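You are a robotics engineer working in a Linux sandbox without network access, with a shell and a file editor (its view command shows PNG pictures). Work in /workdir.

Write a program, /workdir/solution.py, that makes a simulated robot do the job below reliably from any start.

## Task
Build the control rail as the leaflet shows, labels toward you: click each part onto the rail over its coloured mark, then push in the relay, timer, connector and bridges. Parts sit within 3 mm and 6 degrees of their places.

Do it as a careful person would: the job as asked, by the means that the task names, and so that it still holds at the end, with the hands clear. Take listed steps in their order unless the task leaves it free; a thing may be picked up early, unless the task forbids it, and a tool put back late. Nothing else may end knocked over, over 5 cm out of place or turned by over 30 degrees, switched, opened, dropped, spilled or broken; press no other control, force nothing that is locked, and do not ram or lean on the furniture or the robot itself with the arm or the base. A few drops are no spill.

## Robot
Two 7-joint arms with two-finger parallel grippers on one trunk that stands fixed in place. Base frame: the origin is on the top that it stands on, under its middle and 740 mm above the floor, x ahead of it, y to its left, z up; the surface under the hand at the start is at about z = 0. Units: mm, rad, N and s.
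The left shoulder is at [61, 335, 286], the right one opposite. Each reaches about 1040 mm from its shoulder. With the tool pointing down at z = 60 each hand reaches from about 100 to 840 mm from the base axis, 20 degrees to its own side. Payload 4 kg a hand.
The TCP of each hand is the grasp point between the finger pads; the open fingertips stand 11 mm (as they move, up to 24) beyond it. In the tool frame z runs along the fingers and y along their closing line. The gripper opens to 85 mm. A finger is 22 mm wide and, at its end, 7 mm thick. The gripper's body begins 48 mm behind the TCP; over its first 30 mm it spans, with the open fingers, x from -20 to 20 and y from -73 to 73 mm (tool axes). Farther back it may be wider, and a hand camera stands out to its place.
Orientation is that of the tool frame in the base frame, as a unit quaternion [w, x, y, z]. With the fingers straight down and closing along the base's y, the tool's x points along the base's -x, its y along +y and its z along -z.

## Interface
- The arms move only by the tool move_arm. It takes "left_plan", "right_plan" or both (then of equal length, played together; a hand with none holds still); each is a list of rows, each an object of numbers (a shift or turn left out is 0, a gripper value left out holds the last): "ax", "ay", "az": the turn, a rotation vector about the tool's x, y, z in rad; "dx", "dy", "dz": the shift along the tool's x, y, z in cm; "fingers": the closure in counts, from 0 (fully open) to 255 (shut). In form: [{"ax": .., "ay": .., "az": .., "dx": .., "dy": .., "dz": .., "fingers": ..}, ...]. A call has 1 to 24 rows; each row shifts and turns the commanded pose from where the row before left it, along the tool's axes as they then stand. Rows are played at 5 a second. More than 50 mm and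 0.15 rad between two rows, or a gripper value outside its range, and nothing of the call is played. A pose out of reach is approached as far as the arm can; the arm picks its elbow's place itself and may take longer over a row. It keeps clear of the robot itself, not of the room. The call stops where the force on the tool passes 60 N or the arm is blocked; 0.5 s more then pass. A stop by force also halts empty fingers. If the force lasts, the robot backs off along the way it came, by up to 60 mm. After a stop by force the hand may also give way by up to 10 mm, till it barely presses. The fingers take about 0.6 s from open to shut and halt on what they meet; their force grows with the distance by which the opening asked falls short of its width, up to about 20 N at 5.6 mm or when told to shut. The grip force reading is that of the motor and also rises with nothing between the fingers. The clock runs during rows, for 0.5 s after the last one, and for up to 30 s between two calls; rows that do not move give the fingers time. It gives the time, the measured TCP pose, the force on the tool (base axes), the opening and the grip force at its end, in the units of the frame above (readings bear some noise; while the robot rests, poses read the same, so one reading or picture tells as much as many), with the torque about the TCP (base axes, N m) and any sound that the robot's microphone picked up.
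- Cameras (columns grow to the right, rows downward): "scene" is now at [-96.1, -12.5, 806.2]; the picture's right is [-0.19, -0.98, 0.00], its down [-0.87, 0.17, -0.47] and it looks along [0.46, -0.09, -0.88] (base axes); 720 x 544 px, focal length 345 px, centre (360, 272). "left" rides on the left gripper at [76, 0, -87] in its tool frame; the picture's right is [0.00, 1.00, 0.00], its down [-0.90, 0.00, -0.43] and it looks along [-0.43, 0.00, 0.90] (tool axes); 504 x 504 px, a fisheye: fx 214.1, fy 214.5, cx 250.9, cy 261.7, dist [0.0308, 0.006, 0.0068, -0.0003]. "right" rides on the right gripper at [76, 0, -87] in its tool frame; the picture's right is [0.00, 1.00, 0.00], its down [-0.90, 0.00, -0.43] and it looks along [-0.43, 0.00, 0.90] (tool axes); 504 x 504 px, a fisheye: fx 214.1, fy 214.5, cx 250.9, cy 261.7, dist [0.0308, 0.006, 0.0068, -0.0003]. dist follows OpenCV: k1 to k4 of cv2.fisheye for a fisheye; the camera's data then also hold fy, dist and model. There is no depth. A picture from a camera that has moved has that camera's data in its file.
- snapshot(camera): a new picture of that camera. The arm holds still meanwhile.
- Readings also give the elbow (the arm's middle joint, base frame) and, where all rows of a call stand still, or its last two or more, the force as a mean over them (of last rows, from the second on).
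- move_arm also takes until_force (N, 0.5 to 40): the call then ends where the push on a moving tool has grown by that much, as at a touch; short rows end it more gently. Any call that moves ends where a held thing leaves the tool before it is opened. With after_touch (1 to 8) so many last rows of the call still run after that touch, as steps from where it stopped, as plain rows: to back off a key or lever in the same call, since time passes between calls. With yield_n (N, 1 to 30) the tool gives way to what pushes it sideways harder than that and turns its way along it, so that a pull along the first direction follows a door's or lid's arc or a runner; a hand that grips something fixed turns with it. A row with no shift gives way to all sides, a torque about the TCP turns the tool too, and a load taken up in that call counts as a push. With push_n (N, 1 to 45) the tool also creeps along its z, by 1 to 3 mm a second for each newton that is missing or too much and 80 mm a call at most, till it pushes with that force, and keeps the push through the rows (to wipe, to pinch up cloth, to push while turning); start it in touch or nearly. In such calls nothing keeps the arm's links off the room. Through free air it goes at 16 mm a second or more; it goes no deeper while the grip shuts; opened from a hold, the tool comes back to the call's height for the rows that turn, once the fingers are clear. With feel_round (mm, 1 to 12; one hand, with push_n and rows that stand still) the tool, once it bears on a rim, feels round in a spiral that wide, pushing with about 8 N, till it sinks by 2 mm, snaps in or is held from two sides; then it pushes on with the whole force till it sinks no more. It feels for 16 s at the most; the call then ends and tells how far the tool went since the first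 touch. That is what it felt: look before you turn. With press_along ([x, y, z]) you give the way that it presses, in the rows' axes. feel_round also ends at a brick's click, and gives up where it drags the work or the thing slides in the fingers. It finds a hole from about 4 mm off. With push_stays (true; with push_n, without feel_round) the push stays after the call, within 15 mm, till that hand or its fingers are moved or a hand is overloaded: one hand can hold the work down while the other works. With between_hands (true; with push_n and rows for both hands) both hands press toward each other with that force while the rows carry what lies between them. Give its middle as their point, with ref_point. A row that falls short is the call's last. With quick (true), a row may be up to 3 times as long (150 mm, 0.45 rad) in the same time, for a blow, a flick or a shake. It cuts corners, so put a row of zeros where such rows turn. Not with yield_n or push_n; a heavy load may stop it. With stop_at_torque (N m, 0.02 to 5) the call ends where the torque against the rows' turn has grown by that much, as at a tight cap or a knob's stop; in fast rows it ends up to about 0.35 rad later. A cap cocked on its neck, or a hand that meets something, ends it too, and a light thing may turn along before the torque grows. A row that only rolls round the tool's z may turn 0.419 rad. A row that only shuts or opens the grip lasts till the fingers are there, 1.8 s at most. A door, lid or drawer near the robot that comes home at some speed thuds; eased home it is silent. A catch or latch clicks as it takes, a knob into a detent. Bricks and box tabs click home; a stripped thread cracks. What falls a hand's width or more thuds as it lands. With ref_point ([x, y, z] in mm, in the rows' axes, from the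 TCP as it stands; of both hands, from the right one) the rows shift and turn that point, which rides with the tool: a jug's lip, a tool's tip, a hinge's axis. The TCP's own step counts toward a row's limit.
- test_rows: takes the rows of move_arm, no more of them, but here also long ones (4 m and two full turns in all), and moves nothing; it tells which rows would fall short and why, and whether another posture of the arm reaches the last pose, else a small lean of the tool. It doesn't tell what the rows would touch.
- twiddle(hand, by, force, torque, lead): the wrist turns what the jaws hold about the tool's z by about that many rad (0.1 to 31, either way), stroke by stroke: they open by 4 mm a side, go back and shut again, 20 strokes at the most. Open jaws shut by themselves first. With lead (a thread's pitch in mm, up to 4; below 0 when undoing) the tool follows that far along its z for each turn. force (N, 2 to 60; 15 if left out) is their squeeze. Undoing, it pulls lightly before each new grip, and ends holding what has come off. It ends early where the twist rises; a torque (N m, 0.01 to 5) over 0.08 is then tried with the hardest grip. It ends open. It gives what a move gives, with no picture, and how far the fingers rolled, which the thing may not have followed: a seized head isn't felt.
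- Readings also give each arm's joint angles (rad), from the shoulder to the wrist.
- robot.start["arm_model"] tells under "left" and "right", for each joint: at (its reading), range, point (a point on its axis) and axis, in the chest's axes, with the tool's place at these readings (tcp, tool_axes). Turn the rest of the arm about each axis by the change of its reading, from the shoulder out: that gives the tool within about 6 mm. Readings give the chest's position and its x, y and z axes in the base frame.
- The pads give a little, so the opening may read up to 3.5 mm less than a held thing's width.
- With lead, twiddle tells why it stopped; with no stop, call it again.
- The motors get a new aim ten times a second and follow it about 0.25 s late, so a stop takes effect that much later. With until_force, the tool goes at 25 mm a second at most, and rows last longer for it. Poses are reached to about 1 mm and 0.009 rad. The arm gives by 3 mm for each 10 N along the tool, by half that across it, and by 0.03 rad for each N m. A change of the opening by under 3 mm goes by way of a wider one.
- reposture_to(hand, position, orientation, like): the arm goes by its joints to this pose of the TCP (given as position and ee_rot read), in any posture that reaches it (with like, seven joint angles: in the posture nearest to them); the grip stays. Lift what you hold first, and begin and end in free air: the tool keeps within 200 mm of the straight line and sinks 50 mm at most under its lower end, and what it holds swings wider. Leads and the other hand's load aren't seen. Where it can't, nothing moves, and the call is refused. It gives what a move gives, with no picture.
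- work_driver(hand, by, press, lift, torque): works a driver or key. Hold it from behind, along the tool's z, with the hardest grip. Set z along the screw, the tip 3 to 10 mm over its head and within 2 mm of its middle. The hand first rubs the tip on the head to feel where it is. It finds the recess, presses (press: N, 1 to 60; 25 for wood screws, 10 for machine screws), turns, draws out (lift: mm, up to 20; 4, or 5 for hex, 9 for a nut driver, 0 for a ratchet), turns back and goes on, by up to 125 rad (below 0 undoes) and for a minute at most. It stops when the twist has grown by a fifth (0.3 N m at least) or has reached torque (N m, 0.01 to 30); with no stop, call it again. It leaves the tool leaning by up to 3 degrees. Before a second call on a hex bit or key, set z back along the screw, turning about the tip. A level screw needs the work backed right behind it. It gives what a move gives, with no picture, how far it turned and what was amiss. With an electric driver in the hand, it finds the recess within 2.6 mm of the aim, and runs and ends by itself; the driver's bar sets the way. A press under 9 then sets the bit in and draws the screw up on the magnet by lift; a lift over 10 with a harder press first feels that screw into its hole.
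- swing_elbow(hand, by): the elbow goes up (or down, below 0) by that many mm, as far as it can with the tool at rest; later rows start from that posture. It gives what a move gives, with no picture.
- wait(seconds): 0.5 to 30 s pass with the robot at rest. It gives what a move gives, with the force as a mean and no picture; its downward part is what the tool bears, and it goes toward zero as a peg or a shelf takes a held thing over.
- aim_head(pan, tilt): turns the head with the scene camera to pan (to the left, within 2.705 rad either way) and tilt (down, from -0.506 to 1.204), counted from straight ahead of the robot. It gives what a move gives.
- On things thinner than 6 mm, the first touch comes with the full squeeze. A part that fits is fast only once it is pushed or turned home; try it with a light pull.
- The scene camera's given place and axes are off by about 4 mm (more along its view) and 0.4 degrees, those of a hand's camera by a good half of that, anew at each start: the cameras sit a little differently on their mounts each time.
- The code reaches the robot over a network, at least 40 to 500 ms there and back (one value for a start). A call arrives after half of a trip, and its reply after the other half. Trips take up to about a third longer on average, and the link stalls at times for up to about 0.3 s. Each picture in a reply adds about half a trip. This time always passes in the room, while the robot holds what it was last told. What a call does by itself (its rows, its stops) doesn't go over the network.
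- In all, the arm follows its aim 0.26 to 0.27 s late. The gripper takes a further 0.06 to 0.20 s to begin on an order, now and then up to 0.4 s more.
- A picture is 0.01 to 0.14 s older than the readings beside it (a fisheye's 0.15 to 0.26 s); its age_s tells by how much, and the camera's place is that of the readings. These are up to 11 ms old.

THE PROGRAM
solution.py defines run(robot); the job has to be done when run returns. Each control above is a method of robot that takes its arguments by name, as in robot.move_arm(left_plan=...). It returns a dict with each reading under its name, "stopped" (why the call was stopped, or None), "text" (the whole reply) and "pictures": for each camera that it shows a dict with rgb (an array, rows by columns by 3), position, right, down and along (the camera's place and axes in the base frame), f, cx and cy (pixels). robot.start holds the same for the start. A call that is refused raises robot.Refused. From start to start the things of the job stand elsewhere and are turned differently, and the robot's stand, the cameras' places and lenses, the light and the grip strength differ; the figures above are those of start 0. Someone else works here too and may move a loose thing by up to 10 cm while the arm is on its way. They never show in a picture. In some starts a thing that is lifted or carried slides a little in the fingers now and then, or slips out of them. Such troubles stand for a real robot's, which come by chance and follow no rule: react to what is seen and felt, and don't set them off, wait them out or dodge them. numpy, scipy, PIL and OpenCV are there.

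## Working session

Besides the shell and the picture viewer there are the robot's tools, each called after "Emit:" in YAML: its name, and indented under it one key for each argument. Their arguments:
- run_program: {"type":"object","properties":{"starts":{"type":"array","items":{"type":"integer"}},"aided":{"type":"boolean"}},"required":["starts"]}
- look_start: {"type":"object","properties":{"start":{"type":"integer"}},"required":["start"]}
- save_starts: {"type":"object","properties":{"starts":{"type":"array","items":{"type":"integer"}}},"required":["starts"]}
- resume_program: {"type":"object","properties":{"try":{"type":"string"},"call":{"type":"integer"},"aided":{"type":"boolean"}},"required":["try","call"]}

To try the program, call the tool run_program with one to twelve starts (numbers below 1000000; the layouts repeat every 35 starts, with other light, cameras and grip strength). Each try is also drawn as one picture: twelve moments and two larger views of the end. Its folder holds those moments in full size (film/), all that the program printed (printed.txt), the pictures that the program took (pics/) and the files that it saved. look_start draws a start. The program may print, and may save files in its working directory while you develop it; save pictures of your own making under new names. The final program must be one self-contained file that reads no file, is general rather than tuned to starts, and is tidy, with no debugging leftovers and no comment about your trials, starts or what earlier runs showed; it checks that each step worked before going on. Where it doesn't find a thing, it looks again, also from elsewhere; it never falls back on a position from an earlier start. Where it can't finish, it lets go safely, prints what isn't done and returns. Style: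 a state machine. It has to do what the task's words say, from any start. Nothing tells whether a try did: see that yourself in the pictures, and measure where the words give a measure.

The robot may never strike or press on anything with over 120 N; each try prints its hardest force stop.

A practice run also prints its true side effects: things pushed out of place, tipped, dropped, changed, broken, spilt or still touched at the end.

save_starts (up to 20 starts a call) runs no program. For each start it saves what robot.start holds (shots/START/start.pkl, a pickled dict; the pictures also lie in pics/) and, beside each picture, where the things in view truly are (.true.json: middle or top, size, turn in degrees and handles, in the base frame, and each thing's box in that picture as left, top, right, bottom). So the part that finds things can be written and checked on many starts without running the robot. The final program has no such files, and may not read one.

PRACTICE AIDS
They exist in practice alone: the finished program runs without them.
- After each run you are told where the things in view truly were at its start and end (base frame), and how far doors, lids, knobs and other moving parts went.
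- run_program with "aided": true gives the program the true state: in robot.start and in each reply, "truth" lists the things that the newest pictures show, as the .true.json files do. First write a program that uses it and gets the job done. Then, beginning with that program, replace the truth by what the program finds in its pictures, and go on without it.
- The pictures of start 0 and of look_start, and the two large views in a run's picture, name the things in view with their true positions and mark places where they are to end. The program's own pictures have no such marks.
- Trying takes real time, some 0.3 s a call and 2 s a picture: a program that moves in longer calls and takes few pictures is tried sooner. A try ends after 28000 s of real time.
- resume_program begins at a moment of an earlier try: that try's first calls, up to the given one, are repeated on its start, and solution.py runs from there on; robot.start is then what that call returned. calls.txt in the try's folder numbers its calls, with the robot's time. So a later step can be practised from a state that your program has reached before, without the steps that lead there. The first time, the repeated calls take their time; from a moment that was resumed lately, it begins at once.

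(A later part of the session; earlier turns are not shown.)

```bash
cd /workdir; cat src/a_geometry.py src/b_parts.py src/c_gripper.py
```

```text
"""Builds the control rail: finds the parts, clicks them onto the rail and plugs in the rest.

Lengths are in mm and angles in degrees, but for the joints (rad). A pose is a 4 x 4 matrix.
A part's own frame has its origin under its middle, x along the rail, y to its back and z up.
"""
import contextlib
import itertools
import math
from collections import Counter, namedtuple

import cv2
import numpy as np
from scipy.sparse.csgraph import dijkstra
from scipy.spatial.transform import Rotation

cv2.setNumThreads(1)
inv = np.linalg.inv
UP = np.array([0., 0., 1.])


# ------------------------------------------------------------------------------------ geometry

def rot(axis, degrees):
    """Rotation matrices about the axis 'x', 'y' or 'z', for one angle or an array of them."""
    angle = np.radians(degrees)
    k = 'xyz'.index(axis)
    i, j = (k + 1) % 3, (k + 2) % 3
    R = np.zeros(np.shape(angle) + (3, 3))
    R[..., k, k] = 1
    R[..., i, i] = R[..., j, j] = np.cos(angle)
    R[..., j, i] = np.sin(angle)
    R[..., i, j] = -np.sin(angle)
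    return R


def pose(position=(0, 0, 0), R=np.eye(3)):
    T = np.eye(4)
    T[:3, :3], T[:3, 3] = R, position
    return T


def nudge(step):
    """The pose for a shift and a rotation vector (degrees), given as six numbers."""
    return pose(step[:3], Rotation.from_rotvec(np.radians(step[3:6])).as_matrix())


def offset(A, B):
    """The shift and the rotation vector (rad) that lead from one pose to another, in base axes."""
    return B[:3, 3] - A[:3, 3], Rotation.from_matrix(B[:3, :3] @ A[:3, :3].T).as_rotvec()


def raised(T, height):
    return pose(UP * height) @ T


def placed(T, points):
    return np.asarray(points, float) @ T[:3, :3].T + T[:3, 3]


def local(T, points):
    return (np.asarray(points, float) - T[:3, 3]) @ T[:3, :3]


def length(v):
    return np.sqrt(np.einsum('...i,...i', v, v))


def unit(v):
    return v / (length(v)[..., None] + 1e-9)


def angle_of(R):
    return math.degrees(math.acos(np.clip((np.trace(R[:3, :3]) - 1) / 2, -1, 1)))


def lean_of(direction):
    """Angle between a unit vector and straight up."""
    return math.degrees(math.acos(np.clip(direction[2], -1, 1)))


def heading(direction):
    return math.degrees(math.atan2(direction[1], direction[0]))


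def facing_down(position, yaw, pitch=0):
    """A tool pose; its camera lies opposite to the heading yaw, toward which pitch lifts the fingers."""
    return pose(position, rot('z', yaw) @ rot('y', 180 - pitch))


def grid(xs, ys, z=0.):
    X, Y = np.meshgrid(xs, ys, indexing='ij')
    return np.stack([X, Y, np.full(X.shape, float(z))], -1)


def spaced(a, b, step):
    """Evenly spaced points between a and b, the ends left out."""
    a, b = np.asarray(a, float), np.asarray(b, float)
    n = max(1, round(float(np.linalg.norm(b - a)) / step))
    return a + np.multiply.outer((np.arange(n) + .5) / n, b - a)


def box(x, y, z0, z1):
    """A box from two heights and its extent in x and y: a width about 0, or a pair of limits."""
    x, y = [(-v / 2, v / 2) if np.isscalar(v) else v for v in (x, y)]
    return (x[0], y[0], z0), (x[1], y[1], z1)


def outline(x, y, z):
    """The four sides of a level rectangle."""
    (x0, y0, _), (x1, y1, _) = box(x, y, z, z)
    corners = [(x0, y0, z), (x1, y0, z), (x1, y1, z), (x0, y1, z)]
    return list(zip(corners, corners[1:] + corners[:1]))


class Shape:
    """A union of boxes with printed lines on it, and sample points on its edges and faces."""

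    def __init__(self, boxes, lines=(), step=3.):
        self.lo, self.hi = np.array(boxes, float).transpose(1, 0, 2)
        self.bounds = np.array([self.lo.min(0), self.hi.max(0)])
        self.middle, self.size = self.bounds.mean(0), np.ptp(self.bounds, axis=0)
        self.radius = float(length(self.size)) / 2
        self.corners = np.array([c for lo, hi in boxes for c in itertools.product(*zip(lo, hi))], float)
        self.step = step
        self.hull = Shape([self.bounds], step=0) if len(boxes) > 1 else self
        if step:
            self._sample(lines, step)

    def _sample(self, lines, step):
        points, tangents, skin, normals = [], [], [], []
        for lo, hi in zip(self.lo, self.hi):
            for k in range(3):
                along, u, v = np.roll(np.eye(3), -k, 0)
                span = hi - lo
                around = .1 * np.array([u + v, u - v, v - u, -u - v])
                for i, j in itertools.product((0, 1), repeat=2):
                    a = lo + span * (i * u + j * v)
                    p = spaced(a, a + span * along, step)
                    p = p[(self.distance(p[:, None] + around) < 0).sum(1) % 2 == 1]
                    points += list(p)
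                    tangents += [along] * len(p)
                for i, normal in enumerate((-along, along)):
                    a = lo + span * along * i
                    p = spaced(a, a + span * u, 2 * step)[:, None] + spaced(0 * a, span * v, 2 * step)
                    p = p.reshape(-1, 3)
                    p = p[self.distance(p + .1 * normal) > 0]
                    skin += list(p)
                    normals += [normal] * len(p)
        for a, b in lines:
            p = spaced(a, b, step)
            points += list(p)
            tangents += [unit(np.subtract(b, a, dtype=float))] * len(p)
        self.points, self.tangents = np.array(points), np.array(tangents)
        self.skin, self.normals = np.array(skin), np.array(normals)

    def distance(self, points):
        """Signed distance of points, given in the shape's frame."""
        p = points[..., None, :]
        d = np.maximum(self.lo - p, p - self.hi)
        return (length(np.maximum(d, 0)) + np.minimum(d.max(-1), 0)).min(-1)

    def hides(self, eye, points, margin):
        """Which lines of sight pass through the boxes, grown by a margin."""
        enter, leave = 0., 1.
        for k in range(3):
            start = points[..., k, None]
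            rate = 1 / (eye[..., k, None] - start + 1e-7)
            a, b = (self.lo[:, k] - margin - start) * rate, (self.hi[:, k] + margin - start) * rate
            enter, leave = np.maximum(enter, np.minimum(a, b)), np.minimum(leave, np.maximum(a, b))
        return (enter < leave).any(-1)


class Thing:
    """A shape at a pose."""

    def __init__(self, shape, T=np.eye(4)):
        self.shape, self.pose = shape, T

    @property
    def middle(self):
        return placed(self.pose, self.shape.middle)

    @property
    def corners(self):
        return placed(self.pose, self.shape.corners)

    def distance(self, points):
        return self.shape.distance(local(self.pose, points))

    def hides(self, eye, points, margin=.5):
        """Which points it hides from the eye."""
        hidden = np.zeros(len(points), bool)
        near = sight_distance(self.middle[None], eye, points)[:, 0] < self.shape.radius + margin
        if near.any():
            hidden[near] = self.shape.hides(local(self.pose, eye), local(self.pose, points[near]), margin)
        return hidden


class Balls:
    """A body made of spheres."""

    def __init__(self, centres, radii):
        self.centres = np.asarray(centres, float)
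        self.radii = np.broadcast_to(np.asarray(radii, float), self.centres.shape[:-1])

    def distance(self, points):
        squares = (points ** 2).sum(-1)[..., None] - 2 * points @ self.centres.T + (self.centres ** 2).sum(1)
        return (np.sqrt(np.maximum(squares, 0)) - self.radii).min(-1)

    def hides(self, eye, points, margin=4.):
        return (sight_distance(self.centres, eye, points) < self.radii + margin).any(1)


def sight_distance(centres, eye, points):
    """How near each line from a point to the eye comes to each centre."""
    rays, to = points - eye, centres - eye
    dots, squares = rays @ to.T, (rays ** 2).sum(1)[:, None] + 1e-9
    t = np.clip(dots / squares, 0, 1)
    return np.sqrt(np.maximum((to ** 2).sum(1) - 2 * t * dots + t * t * squares, 0))


# ------------------------------------------------------------------------------- the kit's parts

BOARD_TOP, RAIL_TOP, FOOT = 11.7, 19.4, 5.7
SEAT = RAIL_TOP - FOOT
TRAY_TOP, TRAY_FLOOR = 16., 4.
COLOURS = ['plain', 'dark', 'red', 'orange', 'yellow', 'green', 'teal', 'blue']


def footed(width, span, top):
    """A body on the two feet that reach round the rail."""
    return [box(width, span, FOOT, top), box(width, (18.6, span / 2), 0, FOOT), box(width, (-span / 2, -18.6), 0, FOOT)]


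def pocketed(width, span, floor, top, x, y):
    """A footed body with a pocket, x wide, between the limits y."""
    return footed(width, span, floor) + [
        box(width, (-span / 2, y[0]), floor, top), box(width, (y[1], span / 2), floor, top),
        box((-width / 2, -x / 2), y, floor, top), box((x / 2, width / 2), y, floor, top)]


def circles(xs, ys, z, radius=3.2):
    """The borders of screw heads or other round marks."""
    ring = [(radius * math.cos(a), radius * math.sin(a)) for a in np.arange(7) * np.pi / 3]
    return [((x + a[0], y + a[1], z), (x + b[0], y + b[1], z)) for x in xs for y in ys for a, b in zip(ring, ring[1:])]


class Kind:
    """A kind of part. holds are the boxes that may be gripped; to fit it, the first one is gripped along y.

    paint lists boxes within which it has another colour; lines are the borders of its prints."""

    def __init__(self, name, colour, boxes, holds, paint=(), lines=(), step=3., two_way=True):
        self.name, self.colour, self.two_way = name, colour, two_way
        self.shape = Shape(boxes, lines, step)
        self.holds = [np.array(h, float) for h in holds]
        self.paint = np.full(len(self.shape.skin), COLOURS.index(colour))
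        for other, region in paint:
            self.paint[Shape([region], step=0).distance(self.shape.skin) < 0] = COLOURS.index(other)
        self.twins = [np.eye(4), pose(R=rot('z', 180))][:1 + two_way]


def socket(name, colour):
    return Kind(name, colour, pocketed(21.8, 55.8, 20, 27.8, 16.8, (-14.9, 14.9)), [box(22, 56, 2, 28)],
                [('plain', box(16, y, 27, 29)) for y in ((-25, -19), (19, 25))], circles((-5, 5), (-22, 22), 27.8))


def terminal(name, colour, paint=(), lines=outline(4.6, 4.6, 45.8)):
    labels = [('plain', box(10, y, 30, 32)) for y in ((-25, -18.5), (18.5, 25))]
    return Kind(name, colour, footed(11.9, 51.8, 31) + [box(11.9, 36, 31, 45.8)],
                [box(12, 36, 31, 46), box(12, 52, 2, 31)], labels + list(paint), lines + circles([0], (-11.5, 11.5), 45.8))


def plug(name, colour, x, y, z, marks, lines):
    return Kind(name, colour, [box(x - .7, y - .7, .1, z - .4)], [box(x, y, 0, z)],
                [('dark', box(mx, my, z - 1, z)) for mx, my in marks], lines, step=2.)


def bridge(name, colour):
    pins = [box((x - 1.7, x + 1.7), 2.4, 1.5, 11.3) for x in (-6.2, 6.2)]
    return Kind(name, colour, [box(22.3, 8.4, 11.3, 26.7)] + pins, [box(23, 9, 11, 27), box(17, 4, 0, 27)],
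                [('plain', box(30, 30, 0, 11.2))], step=2.)


SUPPLY = Kind('power supply', 'plain', pocketed(39.6, 55.9, 47, 55.9, 24.8, (-21.5, -10.6)), [box(40, 56, 6, 56)],
              [('blue', box(34, (-4, 24), 55, 57))], outline(34, (-4, 24), 55.9), step=4., two_way=False)
TOGGLE = box(13.4, (-13.9, -7.5), 55.8, 62.3)
BREAKER = Kind('breaker', 'plain', footed(17.8, 55.9, 39.6) + [box(17.8, 35.8, 39.6, 55.8), TOGGLE],
               [box(18, 36, 40, 56), box(18, 56, 2, 40)], [('dark', box(14, (-14, -7), 56, 63))],
               circles([0], (-23, 23), 39.6), two_way=False)
BLACK_SOCKET, TEAL_SOCKET = socket('black socket', 'dark'), socket('teal socket', 'teal')
GREY, BLUE = terminal('grey terminal', 'plain'), terminal('blue terminal', 'blue')
GREEN = terminal('green terminal', 'green', [('yellow', box(13, 13, 15, 47))], outline(11.9, 13, 45.8)[::2])
END_STOP = Kind('end stop', 'dark', footed(9.7, 45.8, 21.2) + [box(9.7, 29.6, 21.2, 37.5)],
                [box(10, 30, 21, 38), box(10, 46, 2, 21)], lines=circles([0], [0], 37.5))
RELAY = plug('relay', 'orange', 16, 29, 36, [(7, 12)], outline(7, 12, 35.6))
TIMER = plug('timer', 'yellow', 16, 29, 36, [(6, 9)], circles([0], [0], 36.2, 5))
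CONNECTOR = plug('connector', 'green', 24, 10, 26, [], circles((-7.5, 0, 7.5), [0], 25.6, 1.8))
RED_BRIDGE, BLUE_BRIDGE = bridge('red bridge', 'red'), bridge('blue bridge', 'blue')
SOCKETS, BLOCKS, BRIDGES = (BLACK_SOCKET, TEAL_SOCKET), (RELAY, TIMER, CONNECTOR), (RED_BRIDGE, BLUE_BRIDGE)

# The leaflet's steps: the rail's parts from the left, then each plug with its hosts and its seat in them.
ON_RAIL = [SUPPLY, BREAKER, BLACK_SOCKET, TEAL_SOCKET] + 4 * [GREY] + 2 * [BLUE] + 2 * [GREEN] + [END_STOP]
PLUGS = [(RELAY, (2,), (0, 0, 20)), (TIMER, (3,), (0, 0, 20)), (CONNECTOR, (0,), (0, -16.05, 47)),
         (RED_BRIDGE, (4, 5), (0, 0, 35)), (RED_BRIDGE, (6, 7), (0, 0, 35)), (BLUE_BRIDGE, (8, 9), (0, 0, 35))]
KIT = ON_RAIL + [kind for kind, _, _ in PLUGS]
KINDS = list(dict.fromkeys(KIT))
VIVID = [kind for kind in KINDS if kind.paint.max() > 1]
WIDTHS = np.array([np.ptp(kind.holds[0][:, 0]) for kind in ON_RAIL])
MARKS = np.cumsum(WIDTHS + .4) - (WIDTHS + .4) / 2 - (WIDTHS + .4).sum() / 2


def board_shape():
    """The board with its rail, its own end stop and its marks, about the middle of the marks."""
    lines = []
    borders = [-106.1, 106.1] + [MARKS[i] - WIDTHS[i] / 2 - .2 for i in (2, 3, 4, 8, 10, 12)]
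    for s in (-1, 1):
        lines += [((u - w / 2 + 2, s * 39.45, BOARD_TOP), (u + w / 2 - 2, s * 39.45, BOARD_TOP))
                  for u, w in zip(MARKS, WIDTHS)]
        lines += [((u, s * y, BOARD_TOP), (u, s * (y + 4), BOARD_TOP)) for u in borders for y in (22, 26, 30, 34)]
    rail = [box((-131.9, 126.9), y, RAIL_TOP - 1, RAIL_TOP) for y in ((12.5, 17.55), (-17.55, -12.5))]
    stop = [box((-116.8, -107.1), 45.6, RAIL_TOP, 34.8), box((-116.8, -107.1), 29.6, 34.8, 51)]
    return Shape([box((-152.4, 146.7), 119.55, 0, BOARD_TOP)] + rail + stop, lines, 6.)


def tray_shape(pockets):
    """A tray with pockets, each given by its middle and its size."""
    holes = sorted((x - w / 2, x + w / 2, y - d / 2, y + d / 2) for x, y, w, d in pockets)
    levels = sorted({-105, 105} | {y for hole in holes for y in hole[2:]})
    boxes = [box(200, 210, 0, TRAY_FLOOR)]
    for band in zip(levels, levels[1:]):
        walls = [-100] + [x for hole in holes if hole[2] < np.mean(band) < hole[3] for x in hole[:2]] + [100]
        boxes += [box(span, band, TRAY_FLOOR, TRAY_TOP) for span in zip(walls[::2], walls[1::2])]
    return Shape(boxes, step=6.)


BOARD = board_shape()
POCKETS = [[(x, y, 13, 53) for x in (-72, -36, 0, 36) for y in (67.3, -18.5)] + [(72, 67.3, 11, 47)]
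           + [(x, -85.5, 17, 5) for x in (-60, 0, 60)],
           [(x, 44.5, w, 57) for x, w in ((-70, 41), (-12, 23), (30, 23), (69.5, 19))]
           + [(-60, -50, 17, 30), (0, -50, 17, 30), (60, -50, 25, 11)]]
TRAYS = [tray_shape(pockets) for pockets in POCKETS]


class Part(Thing):
    """A part of the kit. score is the evidence for it in the pictures, support the share of its edges that was seen."""

    def __init__(self, kind, T):
        super().__init__(kind.shape, T)
        self.kind, self.score, self.support = kind, 0., 0.
        self.step = None    # the leaflet's step in which it was fitted


# ------------------------------------------------------------------------------------- gripper

PAD_WIDTH = 22.
CAMERA = np.array([76., 0., -87.])


def tip_reach(gap):
    """How far the fingertips stand beyond the TCP at an opening."""
    return math.sqrt(57.3 ** 2 - (gap / 2 - 5.3) ** 2) - 32.7


def closure(gap):
    return int(np.clip((85.2 - gap) / .334, 0, 255))


def finger_links(gap):
    """One finger's links as (spheres' centres, radius), in the tool frame."""
    y, tip = gap / 2, tip_reach(gap)
    knuckle, root = np.array([y + 7.5, tip - 44.5]), np.array([13.2, -77.5])
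    elbow = np.array([y + 25.5, tip - 51])
    swing = math.atan2(*(knuckle - root)[::-1]) - .87
    crank = np.array([30.6, -83.5]) + 31.7 * np.array([math.cos(swing - .12), math.sin(swing - .12)])

    def link(a, b, xs, n):
        return np.array([(x, *p) for x in xs for p in np.linspace(a, b, n)])

    pad = [(x, y + dy, tip - dz) for dy in (0, 7.5) for dz in (0, 4, 9, 15, 22, 30, 38)
           for x in np.linspace(-11, 11, 7 if dz == 0 else 3)]
    return [(np.array(pad), 0.), (link((y + 9.5, tip - 10), (y + 9.5, tip - 28), (-3.5, 3.5), 4), 4.),
            (link((y + 10, tip - 32), elbow, (-6.5, 6.5), 4), 7.), (link(knuckle, root, (-12, 0, 12), 7), 7.5),
            (link(elbow, crank, (-7, 7), 5), 8.)]


PALM = [(np.array([(x, y, -86.) for x in (-18, 18) for y in (-24, 0, 24)]), 20.),
        (np.array([(x, y, -68.) for x in (-31, 31) for y in (-17, 0, 17)]), 7.), (np.array([(0, 0, -118.)]), 42.)]
BEHIND_LENS = [(np.array([(78, 0, -103.), (56, 0, -122.)]), 24.), (np.array([(58, y, -158.) for y in (-26, 0, 26)]), 23.),
               (np.array([(0, 0, -160.), (0, 0, -200.)]), 46.)]


def hand_pieces(gap):
    links = finger_links(gap)
    return links + [(p * (1, -1, 1), r) for p, r in links] + PALM


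def hand_balls(gap, load=None):
    """The gripper with its camera and with the part that it holds, in the tool frame."""
    pieces = hand_pieces(gap) + BEHIND_LENS + ([(load.corners, 0.)] if load else [])
    return Balls(np.concatenate([p for p, _ in pieces]), np.concatenate([[r] * len(p) for p, r in pieces]))
```

```bash
cd /workdir; cat src/d_view.py src/e_search.py src/f_room.py
```

```text
# ------------------------------------------------------------------------------------ pictures

def sample(image, pixels):
    """The image's values at sub-pixel places; 0 outside of it."""
    flat = np.asarray(pixels, np.float32).reshape(-1, 2)
    spare = -len(flat) % 256
    table = np.concatenate([flat, np.zeros((spare + 256 * (len(flat) == 0), 2), np.float32)]).reshape(-1, 256, 2)
    values = cv2.remap(image, table, None, cv2.INTER_LINEAR).reshape((-1,) + image.shape[2:])
    return values[:len(flat)].reshape(np.shape(pixels)[:-1] + image.shape[2:])


class View:
    """A picture with its camera. A hand camera's view also knows its tool pose and its own fingers."""

    def __init__(self, picture, mount=np.eye(4), tool=None, gap=85., bodies=()):
        self.rgb = np.ascontiguousarray(picture['rgb'], np.uint8)
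        axes = np.array([picture[k] for k in ('right', 'down', 'along')], float).T
        self.given = pose(picture['position'], Rotation.from_matrix(axes).as_matrix())
        self.pose = self.given @ mount
        self.focal = np.array([picture['f'], picture.get('fy', picture['f'])], float)
        self.centre = np.array([picture['cx'], picture['cy']], float)
        self.lens = picture['dist'] if picture.get('model') == 'fisheye' else None
        self.tool, self.gap, self.bodies = tool, gap, list(bodies)
        self.free = np.zeros(self.rgb.shape[:2], np.uint8)
        self.free[4:-4, 4:-4] = 1
        if tool is not None:
            self._mask_hand()
        self.white = np.log(np.median(self.rgb[::8, ::8][self.free[::8, ::8] > 0], 0) + 6)    # the table's colour
        self.cells = None                                                                    # the table's cells in sight

    def _mask_hand(self):
        rows, columns = np.indices(self.free.shape)
        self.free[np.hypot(columns - self.centre[0], rows - self.centre[1]) > .48 * len(self.free)] = 0
        directions = unit(np.array([d for d in itertools.product((-1., 0., 1.), repeat=3) if any(d)]))
        for centres, radius in hand_pieces(self.gap):
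            skin = (centres[:, None] + directions * (radius + 1.2)).reshape(-1, 3)
            hull = cv2.convexHull(self.project(placed(self.tool, skin)).round().astype(np.int32))
            cv2.fillConvexPoly(self.free, hull, 0)

    @property
    def eye(self):
        return self.pose[:3, 3]

    def project(self, points, T=None):
        p = local(self.pose if T is None else T, points)
        if self.lens is None:
            return p[..., :2] / np.maximum(p[..., 2:], 1e-3) * self.focal + self.centre
        r = length(p[..., :2]) + 1e-9
        angle = np.arctan2(r, p[..., 2])
        k, a2 = self.lens, angle * angle
        scale = angle * (1 + a2 * (k[0] + a2 * (k[1] + a2 * (k[2] + a2 * k[3])))) / r
        return p[..., :2] * scale[..., None] * self.focal + self.centre

    def shows(self, points, blockers=()):
        """Which points are in the picture and not hidden."""
        seen = sample(self.free, self.project(points)) > 0
        for body in itertools.chain(self.bodies, blockers):
            if seen.any():
                seen[seen] = ~body.hides(self.eye, points[seen])
        return seen

    def edges_of(self, shape, T, blockers=()):
        """The shape's edge samples that can be seen: their numbers, pixels and normals in the picture."""
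        index = np.flatnonzero(~shape.hides(local(T, self.eye), shape.points, -.12))
        index = index[self.shows(placed(T, shape.points[index]), blockers)]
        points = placed(T, shape.points[index])
        pixels = self.project(points)
        along = self.project(points + shape.tangents[index] @ T[:3, :3].T) - pixels
        keep = length(along) * length(points - self.eye) > .25 * self.focal[0]
        return index[keep], pixels[keep], unit(along[keep])[:, ::-1] * (1, -1)

    def gradients(self, points, pixels, normals):
        """How far each point's image moves along its normal when the point moves 1 mm in x, y and z."""
        return ((self.project(points[:, None] + .1 * np.eye(3)) - pixels[:, None]) * normals[:, None]).sum(2) * 10

    def steps(self, pixels, normals, reach):
        """Colour steps along each normal: their offsets in pixels and their strengths, 0 to 1."""
        offsets = np.arange(-reach - 1.5, reach + 1.6, .5)
        line = pixels[:, None] + normals[:, None] * offsets[:, None]
        aside = (normals[:, ::-1] * (1, -1))[:, None]
        image = self.rgb.astype(np.float32)
        profile = sum(sample(image, line + s * aside) for s in (-1, 0, 1)) / 3
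        slope = length(profile[:, 3:] - profile[:, :-3])
        level = length(profile[:, 4:-1] + profile[:, 1:-4]) / 2 + 50
        offsets = (offsets[3:] + offsets[:-3]) / 2
        before, here, after = slope[:, :-2], slope[:, 1:-1], slope[:, 2:]
        peak = (here > before) & (here >= after)
        shift = np.where(peak, .25 * (before - after) / np.minimum(before - 2 * here + after, -1e-6), 0)
        strength = np.maximum(here / level - .012, 0)
        return offsets[1:-1] + shift, peak * strength / (strength + .035)


ON_PLANE = np.eye(6)[[0, 1, 5]]
ANY_WAY = np.eye(6)


def solve(J, offsets, strengths, span, stiffness):
    """The step that moves the edge samples (by J, in pixels) onto colour steps, and their support."""
    step = np.zeros(J.shape[1])
    for spread in np.geomspace(span / 2, max(.55, span / 5), 7):
        weights = strengths ** 2 * np.exp(-.5 * ((offsets - (J @ step)[:, None]) / spread) ** 2)
        total = weights.sum(1)
        weighted = J.T * (total / (total + .12))
        step = np.linalg.solve(weighted @ J + stiffness * np.eye(len(step)),
                               weighted @ ((weights * offsets).sum(1) / (total + 1e-9)))
    near = np.exp(-.5 * ((offsets - (J @ step)[:, None]) / .7) ** 2)
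    return step, float((strengths * near).max(1).sum() / (len(J) + 10))


def fit(shape, T, views, blockers=(), freedom=ON_PLANE, reach=(5, 2.5), stiffness=.02):
    """Moves a shape until its edges lie on the pictures' edges. Gives the pose and its support, 0 to 1.

    The rows of freedom are the allowed shifts and turns about the shape's middle, in base axes."""
    support = 0.
    for span in reach:
        middle = placed(T, shape.middle)
        slopes, offsets, strengths = [], [], []
        for view in views:
            index, pixels, normals = view.edges_of(shape, T, blockers)
            points = placed(T, shape.points[index])
            shift = view.gradients(points, pixels, normals)
            slopes.append(np.c_[shift, np.radians(np.cross(points - middle, shift))] @ freedom.T)
            for store, found in zip((offsets, strengths), view.steps(pixels, normals, span)):
                store.append(found)
        if sum(map(len, slopes)) < 12:
            return T, 0.
        step, support = solve(*map(np.concatenate, (slopes, offsets, strengths)), span, stiffness)
        T = pose(middle) @ nudge(step @ freedom) @ pose(-middle) @ T
    return T, support


# ------------------------------------------------------------------------- searching in pictures

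HUES = np.radians([-5, -47, -84, -140, 177, 125])    # of COLOURS[2:], in the plane of log R/G and log B/G
CHANCE = .3                                          # the support that an edge finds by chance
DIM, UNSEEN = len(COLOURS), len(COLOURS) + 1
AGREEMENT = np.array([    # rows: the expected colour; columns: the seen one, then dim and unseen
    [.05, -.4, -1, -1, -1, -1, -1, -1, 0, 0],
    [-.6, .7, -1, -1, -1, -1, -1, -1, .1, 0],
    [-.7, -.3, 1, -.6, -1, -1, -1, -1, -.6, 0],
    [-.7, -.3, -.3, 1, -.3, -1, -1, -1, -.6, 0],
    [-.7, -.3, -1, -.3, 1, -.3, -1, -1, -.6, 0],
    [-.7, -.3, -1, -1, -.2, 1, -.5, -1, -.6, 0],
    [-.7, -.3, -1, -1, -1, -.5, 1, -.6, -.6, 0],
    [-.7, -.3, -1, -1, -1, -1, -.6, 1, -.6, 0]], np.float32)


def colour_names(rgb, white):
    """Each pixel's number in COLOURS, or DIM; white is the logarithm of the table's colour."""
    r, g, b = (np.log(rgb[..., k].astype(np.float32) + 6) - float(white[k]) for k in range(3))
    names = np.select([r + g + b < -3, r + g + b < -1.8], [COLOURS.index('dark'), DIM], COLOURS.index('plain'))
    vivid = np.hypot(r - g, b - g) > .2
    names[vivid] = 2 + np.cos(np.arctan2(b - g, r - g)[vivid][:, None] - HUES).argmax(1)
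    return names


def ridges(rgb):
    """The strength (0 to 1) of the thin edges in a picture, and the direction of their normals."""
    image = cv2.GaussianBlur(rgb.astype(np.float32), (0, 0), .7)
    gx, gy = cv2.Sobel(image, -1, 1, 0, scale=3 / 16), cv2.Sobel(image, -1, 0, 1, scale=3 / 16)
    xx, xy, yy = (np.einsum('ijk,ijk->ij', a, b) for a, b in ((gx, gx), (gx, gy), (gy, gy)))
    direction = .5 * np.arctan2(2 * xy, xx - yy)
    slope = np.sqrt(.5 * (xx + yy + np.hypot(2 * xy, xx - yy)))
    rows, columns = np.indices(slope.shape, np.float32)
    c, s = np.cos(direction), np.sin(direction)
    beside = np.maximum(*(cv2.remap(slope, columns + k * c, rows + k * s, cv2.INTER_LINEAR) for k in (-1, 1)))
    strength = np.maximum(slope / (length(image) + 50) - .012, 0) * (slope >= beside)
    return strength / (strength + .035), direction


class Patch:
    """A view's surroundings of a place, at about a pixel a mm, as maps of edges and of colours."""

    def __init__(self, view, centre, radius):
        self.view, self.centre = view, centre
        self.zoom = min(1., length(centre - view.eye) / view.focal[0])
        self.size = int(2.4 * radius * self.zoom * view.focal[0] / length(centre - view.eye)) + 20
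        self.corner = (view.project(centre) * self.zoom - self.size / 2).round()
        crop = np.c_[self.zoom * np.eye(2), -self.corner]
        image = view.rgb if self.zoom > .8 else cv2.GaussianBlur(view.rgb, (0, 0), .3 / self.zoom)
        rgb, free = (cv2.warpAffine(a, crop, (self.size, self.size)) for a in (image, view.free))
        strength, direction = ridges(rgb)
        self.edges = np.zeros((8, self.size, self.size), np.float32)
        for k in range(8):
            own = strength * np.clip(2 * np.cos(2 * direction - k * np.pi / 4) - .85, 0, 1)
            near = cv2.dilate(own, cv2.getStructuringElement(cv2.MORPH_CROSS, (3, 3)))
            self.edges[k] = np.maximum(np.maximum(own, .85 * near), .45 * cv2.dilate(near, np.ones((3, 3)))) - CHANCE
        self.edges *= free
        self.names = np.where(free, colour_names(rgb, view.white), UNSEEN)
        self.colours = AGREEMENT.take(self.names, axis=1)

    def discount(self, tray):
        """Takes away the evidence that an empty tray gives."""
        _, pixels, normals = self.view.edges_of(tray.shape, tray.pose)
        reach = normals[:, ::-1] * (1, -1) * 3.5
        strokes = ((pixels * self.zoom - self.corner)[:, None] + np.stack([-reach, reach], 1)).round().astype(np.int32)
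        for k, layer in enumerate(self.edges):
            known = np.zeros(layer.shape, np.uint8)
            cv2.polylines(known, strokes[abs(normals @ (math.cos(k * np.pi / 8), math.sin(k * np.pi / 8))) > .85], False, 1, 2)
            layer[(known > 0) & (layer > 0)] *= .15
        known = np.zeros(self.names.shape, np.uint8)
        for x, y, w, d in POCKETS[TRAYS.index(tray.shape)]:
            rim = placed(tray.pose, [a for a, _ in outline(w + 2, d + 2, TRAY_TOP)] + np.array((x, y, 0)))
            cv2.fillConvexPoly(known, (self.view.project(rim) * self.zoom - self.corner).round().astype(np.int32), 1)
        self.colours[:2, (known > 0) & np.isin(self.names, (1, DIM))] *= .1

    def _gather(self, maps, layer, places, level, weights, owner, count, moves):
        """For each owner and move, the weighted sum of the maps' values at the moved places."""
        low = places[:, 2] < level - 1
        if low.any():
            maps, layer = np.concatenate([maps, np.maximum(maps - .25, 0)]), layer + len(maps) * low
        border = abs(moves).max()
        pixels = self.view.project(places) * self.zoom - self.corner
        columns, rows = np.clip(pixels.round(), border, self.size - 1 - border).astype(int).T
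        starts, offsets = ((layer * self.size + rows) * self.size + columns)[:, None], moves @ (1, self.size)
        ends, weights = np.searchsorted(owner, np.arange(count + 1)), weights.astype(np.float32)
        return np.array([weights[a:b] @ maps.take(starts[a:b] + offsets) for a, b in zip(ends, ends[1:])])

    def scores(self, shape, paint, poses, shifts, level):
        """The evidence for a shape at each pose, moved by each shift. What lies below level may be hidden."""
        view, R, origins = self.view, poses[:, :3, :3], poses[:, :3, 3]
        moves = ((view.project(self.centre + shifts) - view.project(self.centre)) * self.zoom).round().astype(int)
        eyes = np.einsum('ni,nij->nj', view.eye - origins, R)[:, None]
        stride = 2 if len(poses) > 1 else 1

        def in_sight(points):
            owner, index = np.nonzero(~shape.hides(eyes, points[::stride], -.12))
            return owner, index * stride, np.einsum('nij,nj->ni', R[owner], points[index * stride]) + origins[owner]

        owner, index, places = in_sight(shape.points)
        along = view.project(places + np.einsum('nij,nj->ni', R[owner], shape.tangents[index])) - view.project(places)
        layer = (np.arctan2(along[:, 0], -along[:, 1]) * 8 / np.pi).round().astype(int) % 8
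        weights = length(along) * length(places - view.eye) / view.focal[0] * shape.step
        total = self._gather(self.edges, layer, places, level, weights, owner, len(poses), moves)
        if paint is not None:
            owner, index, places = in_sight(shape.skin)
            facing = np.einsum('ni,ni->n', unit(eyes[owner, 0] - shape.skin[index]), shape.normals[index])
            weights = np.maximum(facing, 0) * shape.step ** 2 * .6
            total += self._gather(self.colours, paint[index], places, level, weights, owner, len(poses), moves)
        return total * stride


def sweep_shape(shape, paint, turns, middles, shifts, patches, level=-9., count=1):
    """The best poses of a shape among all turns about given middles and all shifts, with their evidence."""
    poses = np.tile(np.eye(4), (len(turns), 1, 1))
    poses[:, :3, :3], poses[:, :3, 3] = turns, middles - turns @ shape.middle
    scores = sum(patch.scores(shape, paint, poses, shifts, level) for patch in patches) / len(patches)
    found = []
    for _ in range(count):
        i, j = np.unravel_index(scores.argmax(), scores.shape)
        found.append((pose(shifts[j]) @ poses[i], float(scores[i, j])))
        scores[np.einsum('nij,ij->n', turns, turns[i]) > 2.8] = -1e9
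    return found


def lattice(span, step, height=0.):
    """Shifts within a level disc, on as many levels as the height allows."""
    def ticks(limit):
        return step * np.arange(-int(limit / step), int(limit / step) + 1)

    shifts = np.concatenate([grid(ticks(span), ticks(span), z).reshape(-1, 3) for z in ticks(height)])
    return shifts[length(shifts[:, :2]) <= span + 1]


def colour_match(kind, T, views, blockers=()):
    """How well the pictures' colours agree with a part's, from -1 to 1."""
    shape, total, area = kind.shape, 0., 1e-6
    for view in views:
        eye = local(T, view.eye)
        facing = (unit(eye - shape.skin) * shape.normals).sum(1)
        index = np.flatnonzero((facing > .1) & ~shape.hides(eye, shape.skin, -.12))
        index = index[view.shows(placed(T, shape.skin[index]), blockers)]
        seen = colour_names(sample(view.rgb, view.project(placed(T, shape.skin[index]))), view.white)
        total += facing[index] @ AGREEMENT[kind.paint[index], seen]
        area += facing[index].sum()
    return total / area


# ---------------------------------------------------------------------------- finding the room

def seen_from_above(view, xs, ys, z):
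    """The logarithm of the picture's colours on a level grid, and where the picture covers it."""
    pixels = view.project(grid(xs, ys, z))
    return np.log(sample(view.rgb, pixels).astype(np.float32) + 4), sample(view.free, pixels) > 0


def find_board(view):
    """The board's rough pose: the orange rectangle of the right size that stands out most."""
    xs, ys = np.arange(-50, 650, 3.), np.arange(-600, 600, 3.)
    colours, _ = seen_from_above(view, xs, ys, BOARD_TOP)
    orange = (colours[..., 0] - colours[..., 1] > .4) & (colours[..., 1] - colours[..., 2] > .4)
    rim = np.zeros((121, 121), np.float32)
    rim[36:85, 6:115], rim[40:81, 10:111], rim[47:74, 21:100] = -.5, 1, -.2
    best = (0, None)
    for yaw in range(-30, 31, 2):
        kernel = cv2.warpAffine(rim, cv2.getRotationMatrix2D((60, 60), yaw, 1), rim.shape)
        response = cv2.filter2D(orange.astype(np.float32), -1, kernel) / (rim > 0).sum()
        i, j = np.unravel_index(response.argmax(), response.shape)
        best = max(best, (response[i, j], pose((xs[i], ys[j], 0), rot('z', yaw - 90))), key=lambda b: b[0])
    return best[1] @ pose(-BOARD.middle * (1, 1, 0)) if best[0] > .3 else None


def find_table(view, board):
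    """The table's limits in x and y. Its grey is cooler than all that surrounds it."""
    x, y = board[:2, 3]
    xs, ys = np.arange(-450, 1050, 3.), np.arange(y - 900, y + 900, 3.)
    colours, covered = seen_from_above(view, xs, ys, 0)
    warmth = np.where(covered, cv2.GaussianBlur(colours[..., 0] - colours[..., 2], (0, 0), 1.2), np.nan)
    warmth -= np.nanmedian(warmth[abs(xs - x + 150) < 250][:, abs(ys - y) < 450])

    def border(image, places, sign, allowed):
        outer, inner = (image[6:], image[:-6])[::sign]
        rise = np.nan_to_num(np.clip(outer - inner, -.1, .1) * np.clip(2 - inner / .07, 0, 1)).mean(1)
        return places[3:-3][np.where(allowed[3:-3], np.convolve(rise, np.ones(5), 'same'), -1).argmax()]

    across, along = warmth[:, (abs(ys - y) > 330) & (abs(ys - y) < 600)], warmth[abs(xs - x) < 400].T
    return np.array([(border(across, xs, -1, xs < -40), border(across, xs, 1, (xs > x + 250) & (xs < x + 600))),
                     (border(along, ys, -1, ys < y - 450), border(along, ys, 1, ys > y + 450))])


def find_leaflet(view, board, table):
    """The leaflet's pose, from its bright lower edge behind the board."""
    places = np.arange(board[0, 3] + 70, table[0, 1] - 60, 3.)
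    along = np.arange(table[1, 0] + 50, table[1, 1] - 50, 5.)
    best = (-1, None)
    for yaw in np.arange(-15, 15.1, 1):
        points = grid(places, along)
        points[..., 0] -= math.tan(math.radians(yaw)) * (points[..., 1] - board[1, 3])
        bright = np.log(sample(view.rgb, view.project(points)).mean(-1).astype(np.float32) + 4)
        rise = np.clip(np.maximum(bright[4:-1], bright[5:]) - bright[:-5], 0, .5) - .15
        response = cv2.blur(rise, (84, 1), borderType=cv2.BORDER_CONSTANT)
        i, j = np.unravel_index(response.argmax(), response.shape)
        best = max(best, (response[i, j], pose(points[i + 2, j], rot('z', yaw - 90) @ rot('x', -32))), key=lambda b: b[0])
    return best[1]


def find_trays(view, board):
    """The poses of the two dark trays."""
    xs, ys = np.arange(-100, 700, 4.), np.arange(board[1, 3] - 620, board[1, 3] + 620, 4.)
    colours, _ = seen_from_above(view, xs, ys, TRAY_TOP)
    bright = colours.mean(-1)
    dark = np.clip((np.median(bright) - bright - .15) / .2, 0, 1).astype(np.float32)
    dark *= colours[..., 0] - colours[..., 2] < np.median(colours[..., 0] - colours[..., 2]) + .1
    response = 1.6 * cv2.blur(dark, (52, 54)) - .75 * cv2.blur(dark, (60, 62))
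    trays = []
    for _ in range(2):
        i, j = np.unravel_index(response.argmax(), response.shape)
        trays.append(pose((xs[i], ys[j], 0), board[:3, :3]))
        response[:, abs(ys - ys[j]) < 220] = -1
    return trays


def find_tray(shape, T, views, span, turn):
    """A tray's pose within a span and a turn of T, and its support."""
    patches = [Patch(view, T[:3, 3], 155 + span) for view in views]
    (guess, _), = sweep_shape(shape, None, rot('z', np.arange(-turn, turn + 1, 1.5)) @ T[:3, :3], placed(T, shape.middle),
                              lattice(span, 3), patches)
    return fit(shape, guess, views)


def fit_trays(rough, views):
    """The two trays, each searched for round a rough pose; their pockets tell them apart."""
    found = {(i, shape): find_tray(shape, T, best_views(views, T[:3, 3]) or views[:1], 75, 12)
             for i, T in enumerate(rough) for shape in TRAYS}
    shapes = max(TRAYS, TRAYS[::-1], key=lambda order: sum(found[key][1] for key in enumerate(order)))
    return [Thing(shape, found[i, shape][0]) for i, shape in enumerate(shapes)]


def room_bodies(table, leaflet):
    """The walls behind and beside the table, and the leaflet with its stand."""
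    (x0, x1), (y0, y1) = table
    walls = Shape([box((x1 - 5, x1 + 300), (y0 - 300, y1 + 600), -100, 2000),
                   box((x0 - 600, x1), (y0 - 300, y0 + 5), -100, 2000)], step=0)
    return [Thing(walls), Thing(Shape([box(442, (-6, 150), -80, 305)], step=0), leaflet)]


def calibrate(views, board):
    """Finds how a hand's camera sits on its mount, from views of the board. Gives that and the board's pose."""
    mount = np.eye(4)
    for span in (9, 6, 4, 2.5, 2):
        slopes, offsets, strengths = [], [], []
        for view in views:
            view.pose = view.given @ mount
            index, pixels, normals = view.edges_of(BOARD, board)
            points = placed(board, BOARD.points[index])
            shift = view.gradients(points, pixels, normals)
            R = view.pose[:3, :3]
            slopes.append(np.c_[-shift @ R, -np.radians(np.cross(points - view.eye, shift)) @ R,
                                shift[:, :2], np.radians(np.cross(points - board[:3, 3], shift))[:, 2]])
            for store, found in zip((offsets, strengths), view.steps(pixels, normals, span)):
                store.append(found)
        step, support = solve(*map(np.concatenate, (slopes, offsets, strengths)), span, np.repeat([.3, 3, .01], 3))
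        mount = mount @ nudge(step[:6])
        board = pose(board[:3, 3] + (*step[6:8], 0), rot('z', step[8]) @ board[:3, :3])
    return mount, board, support
```

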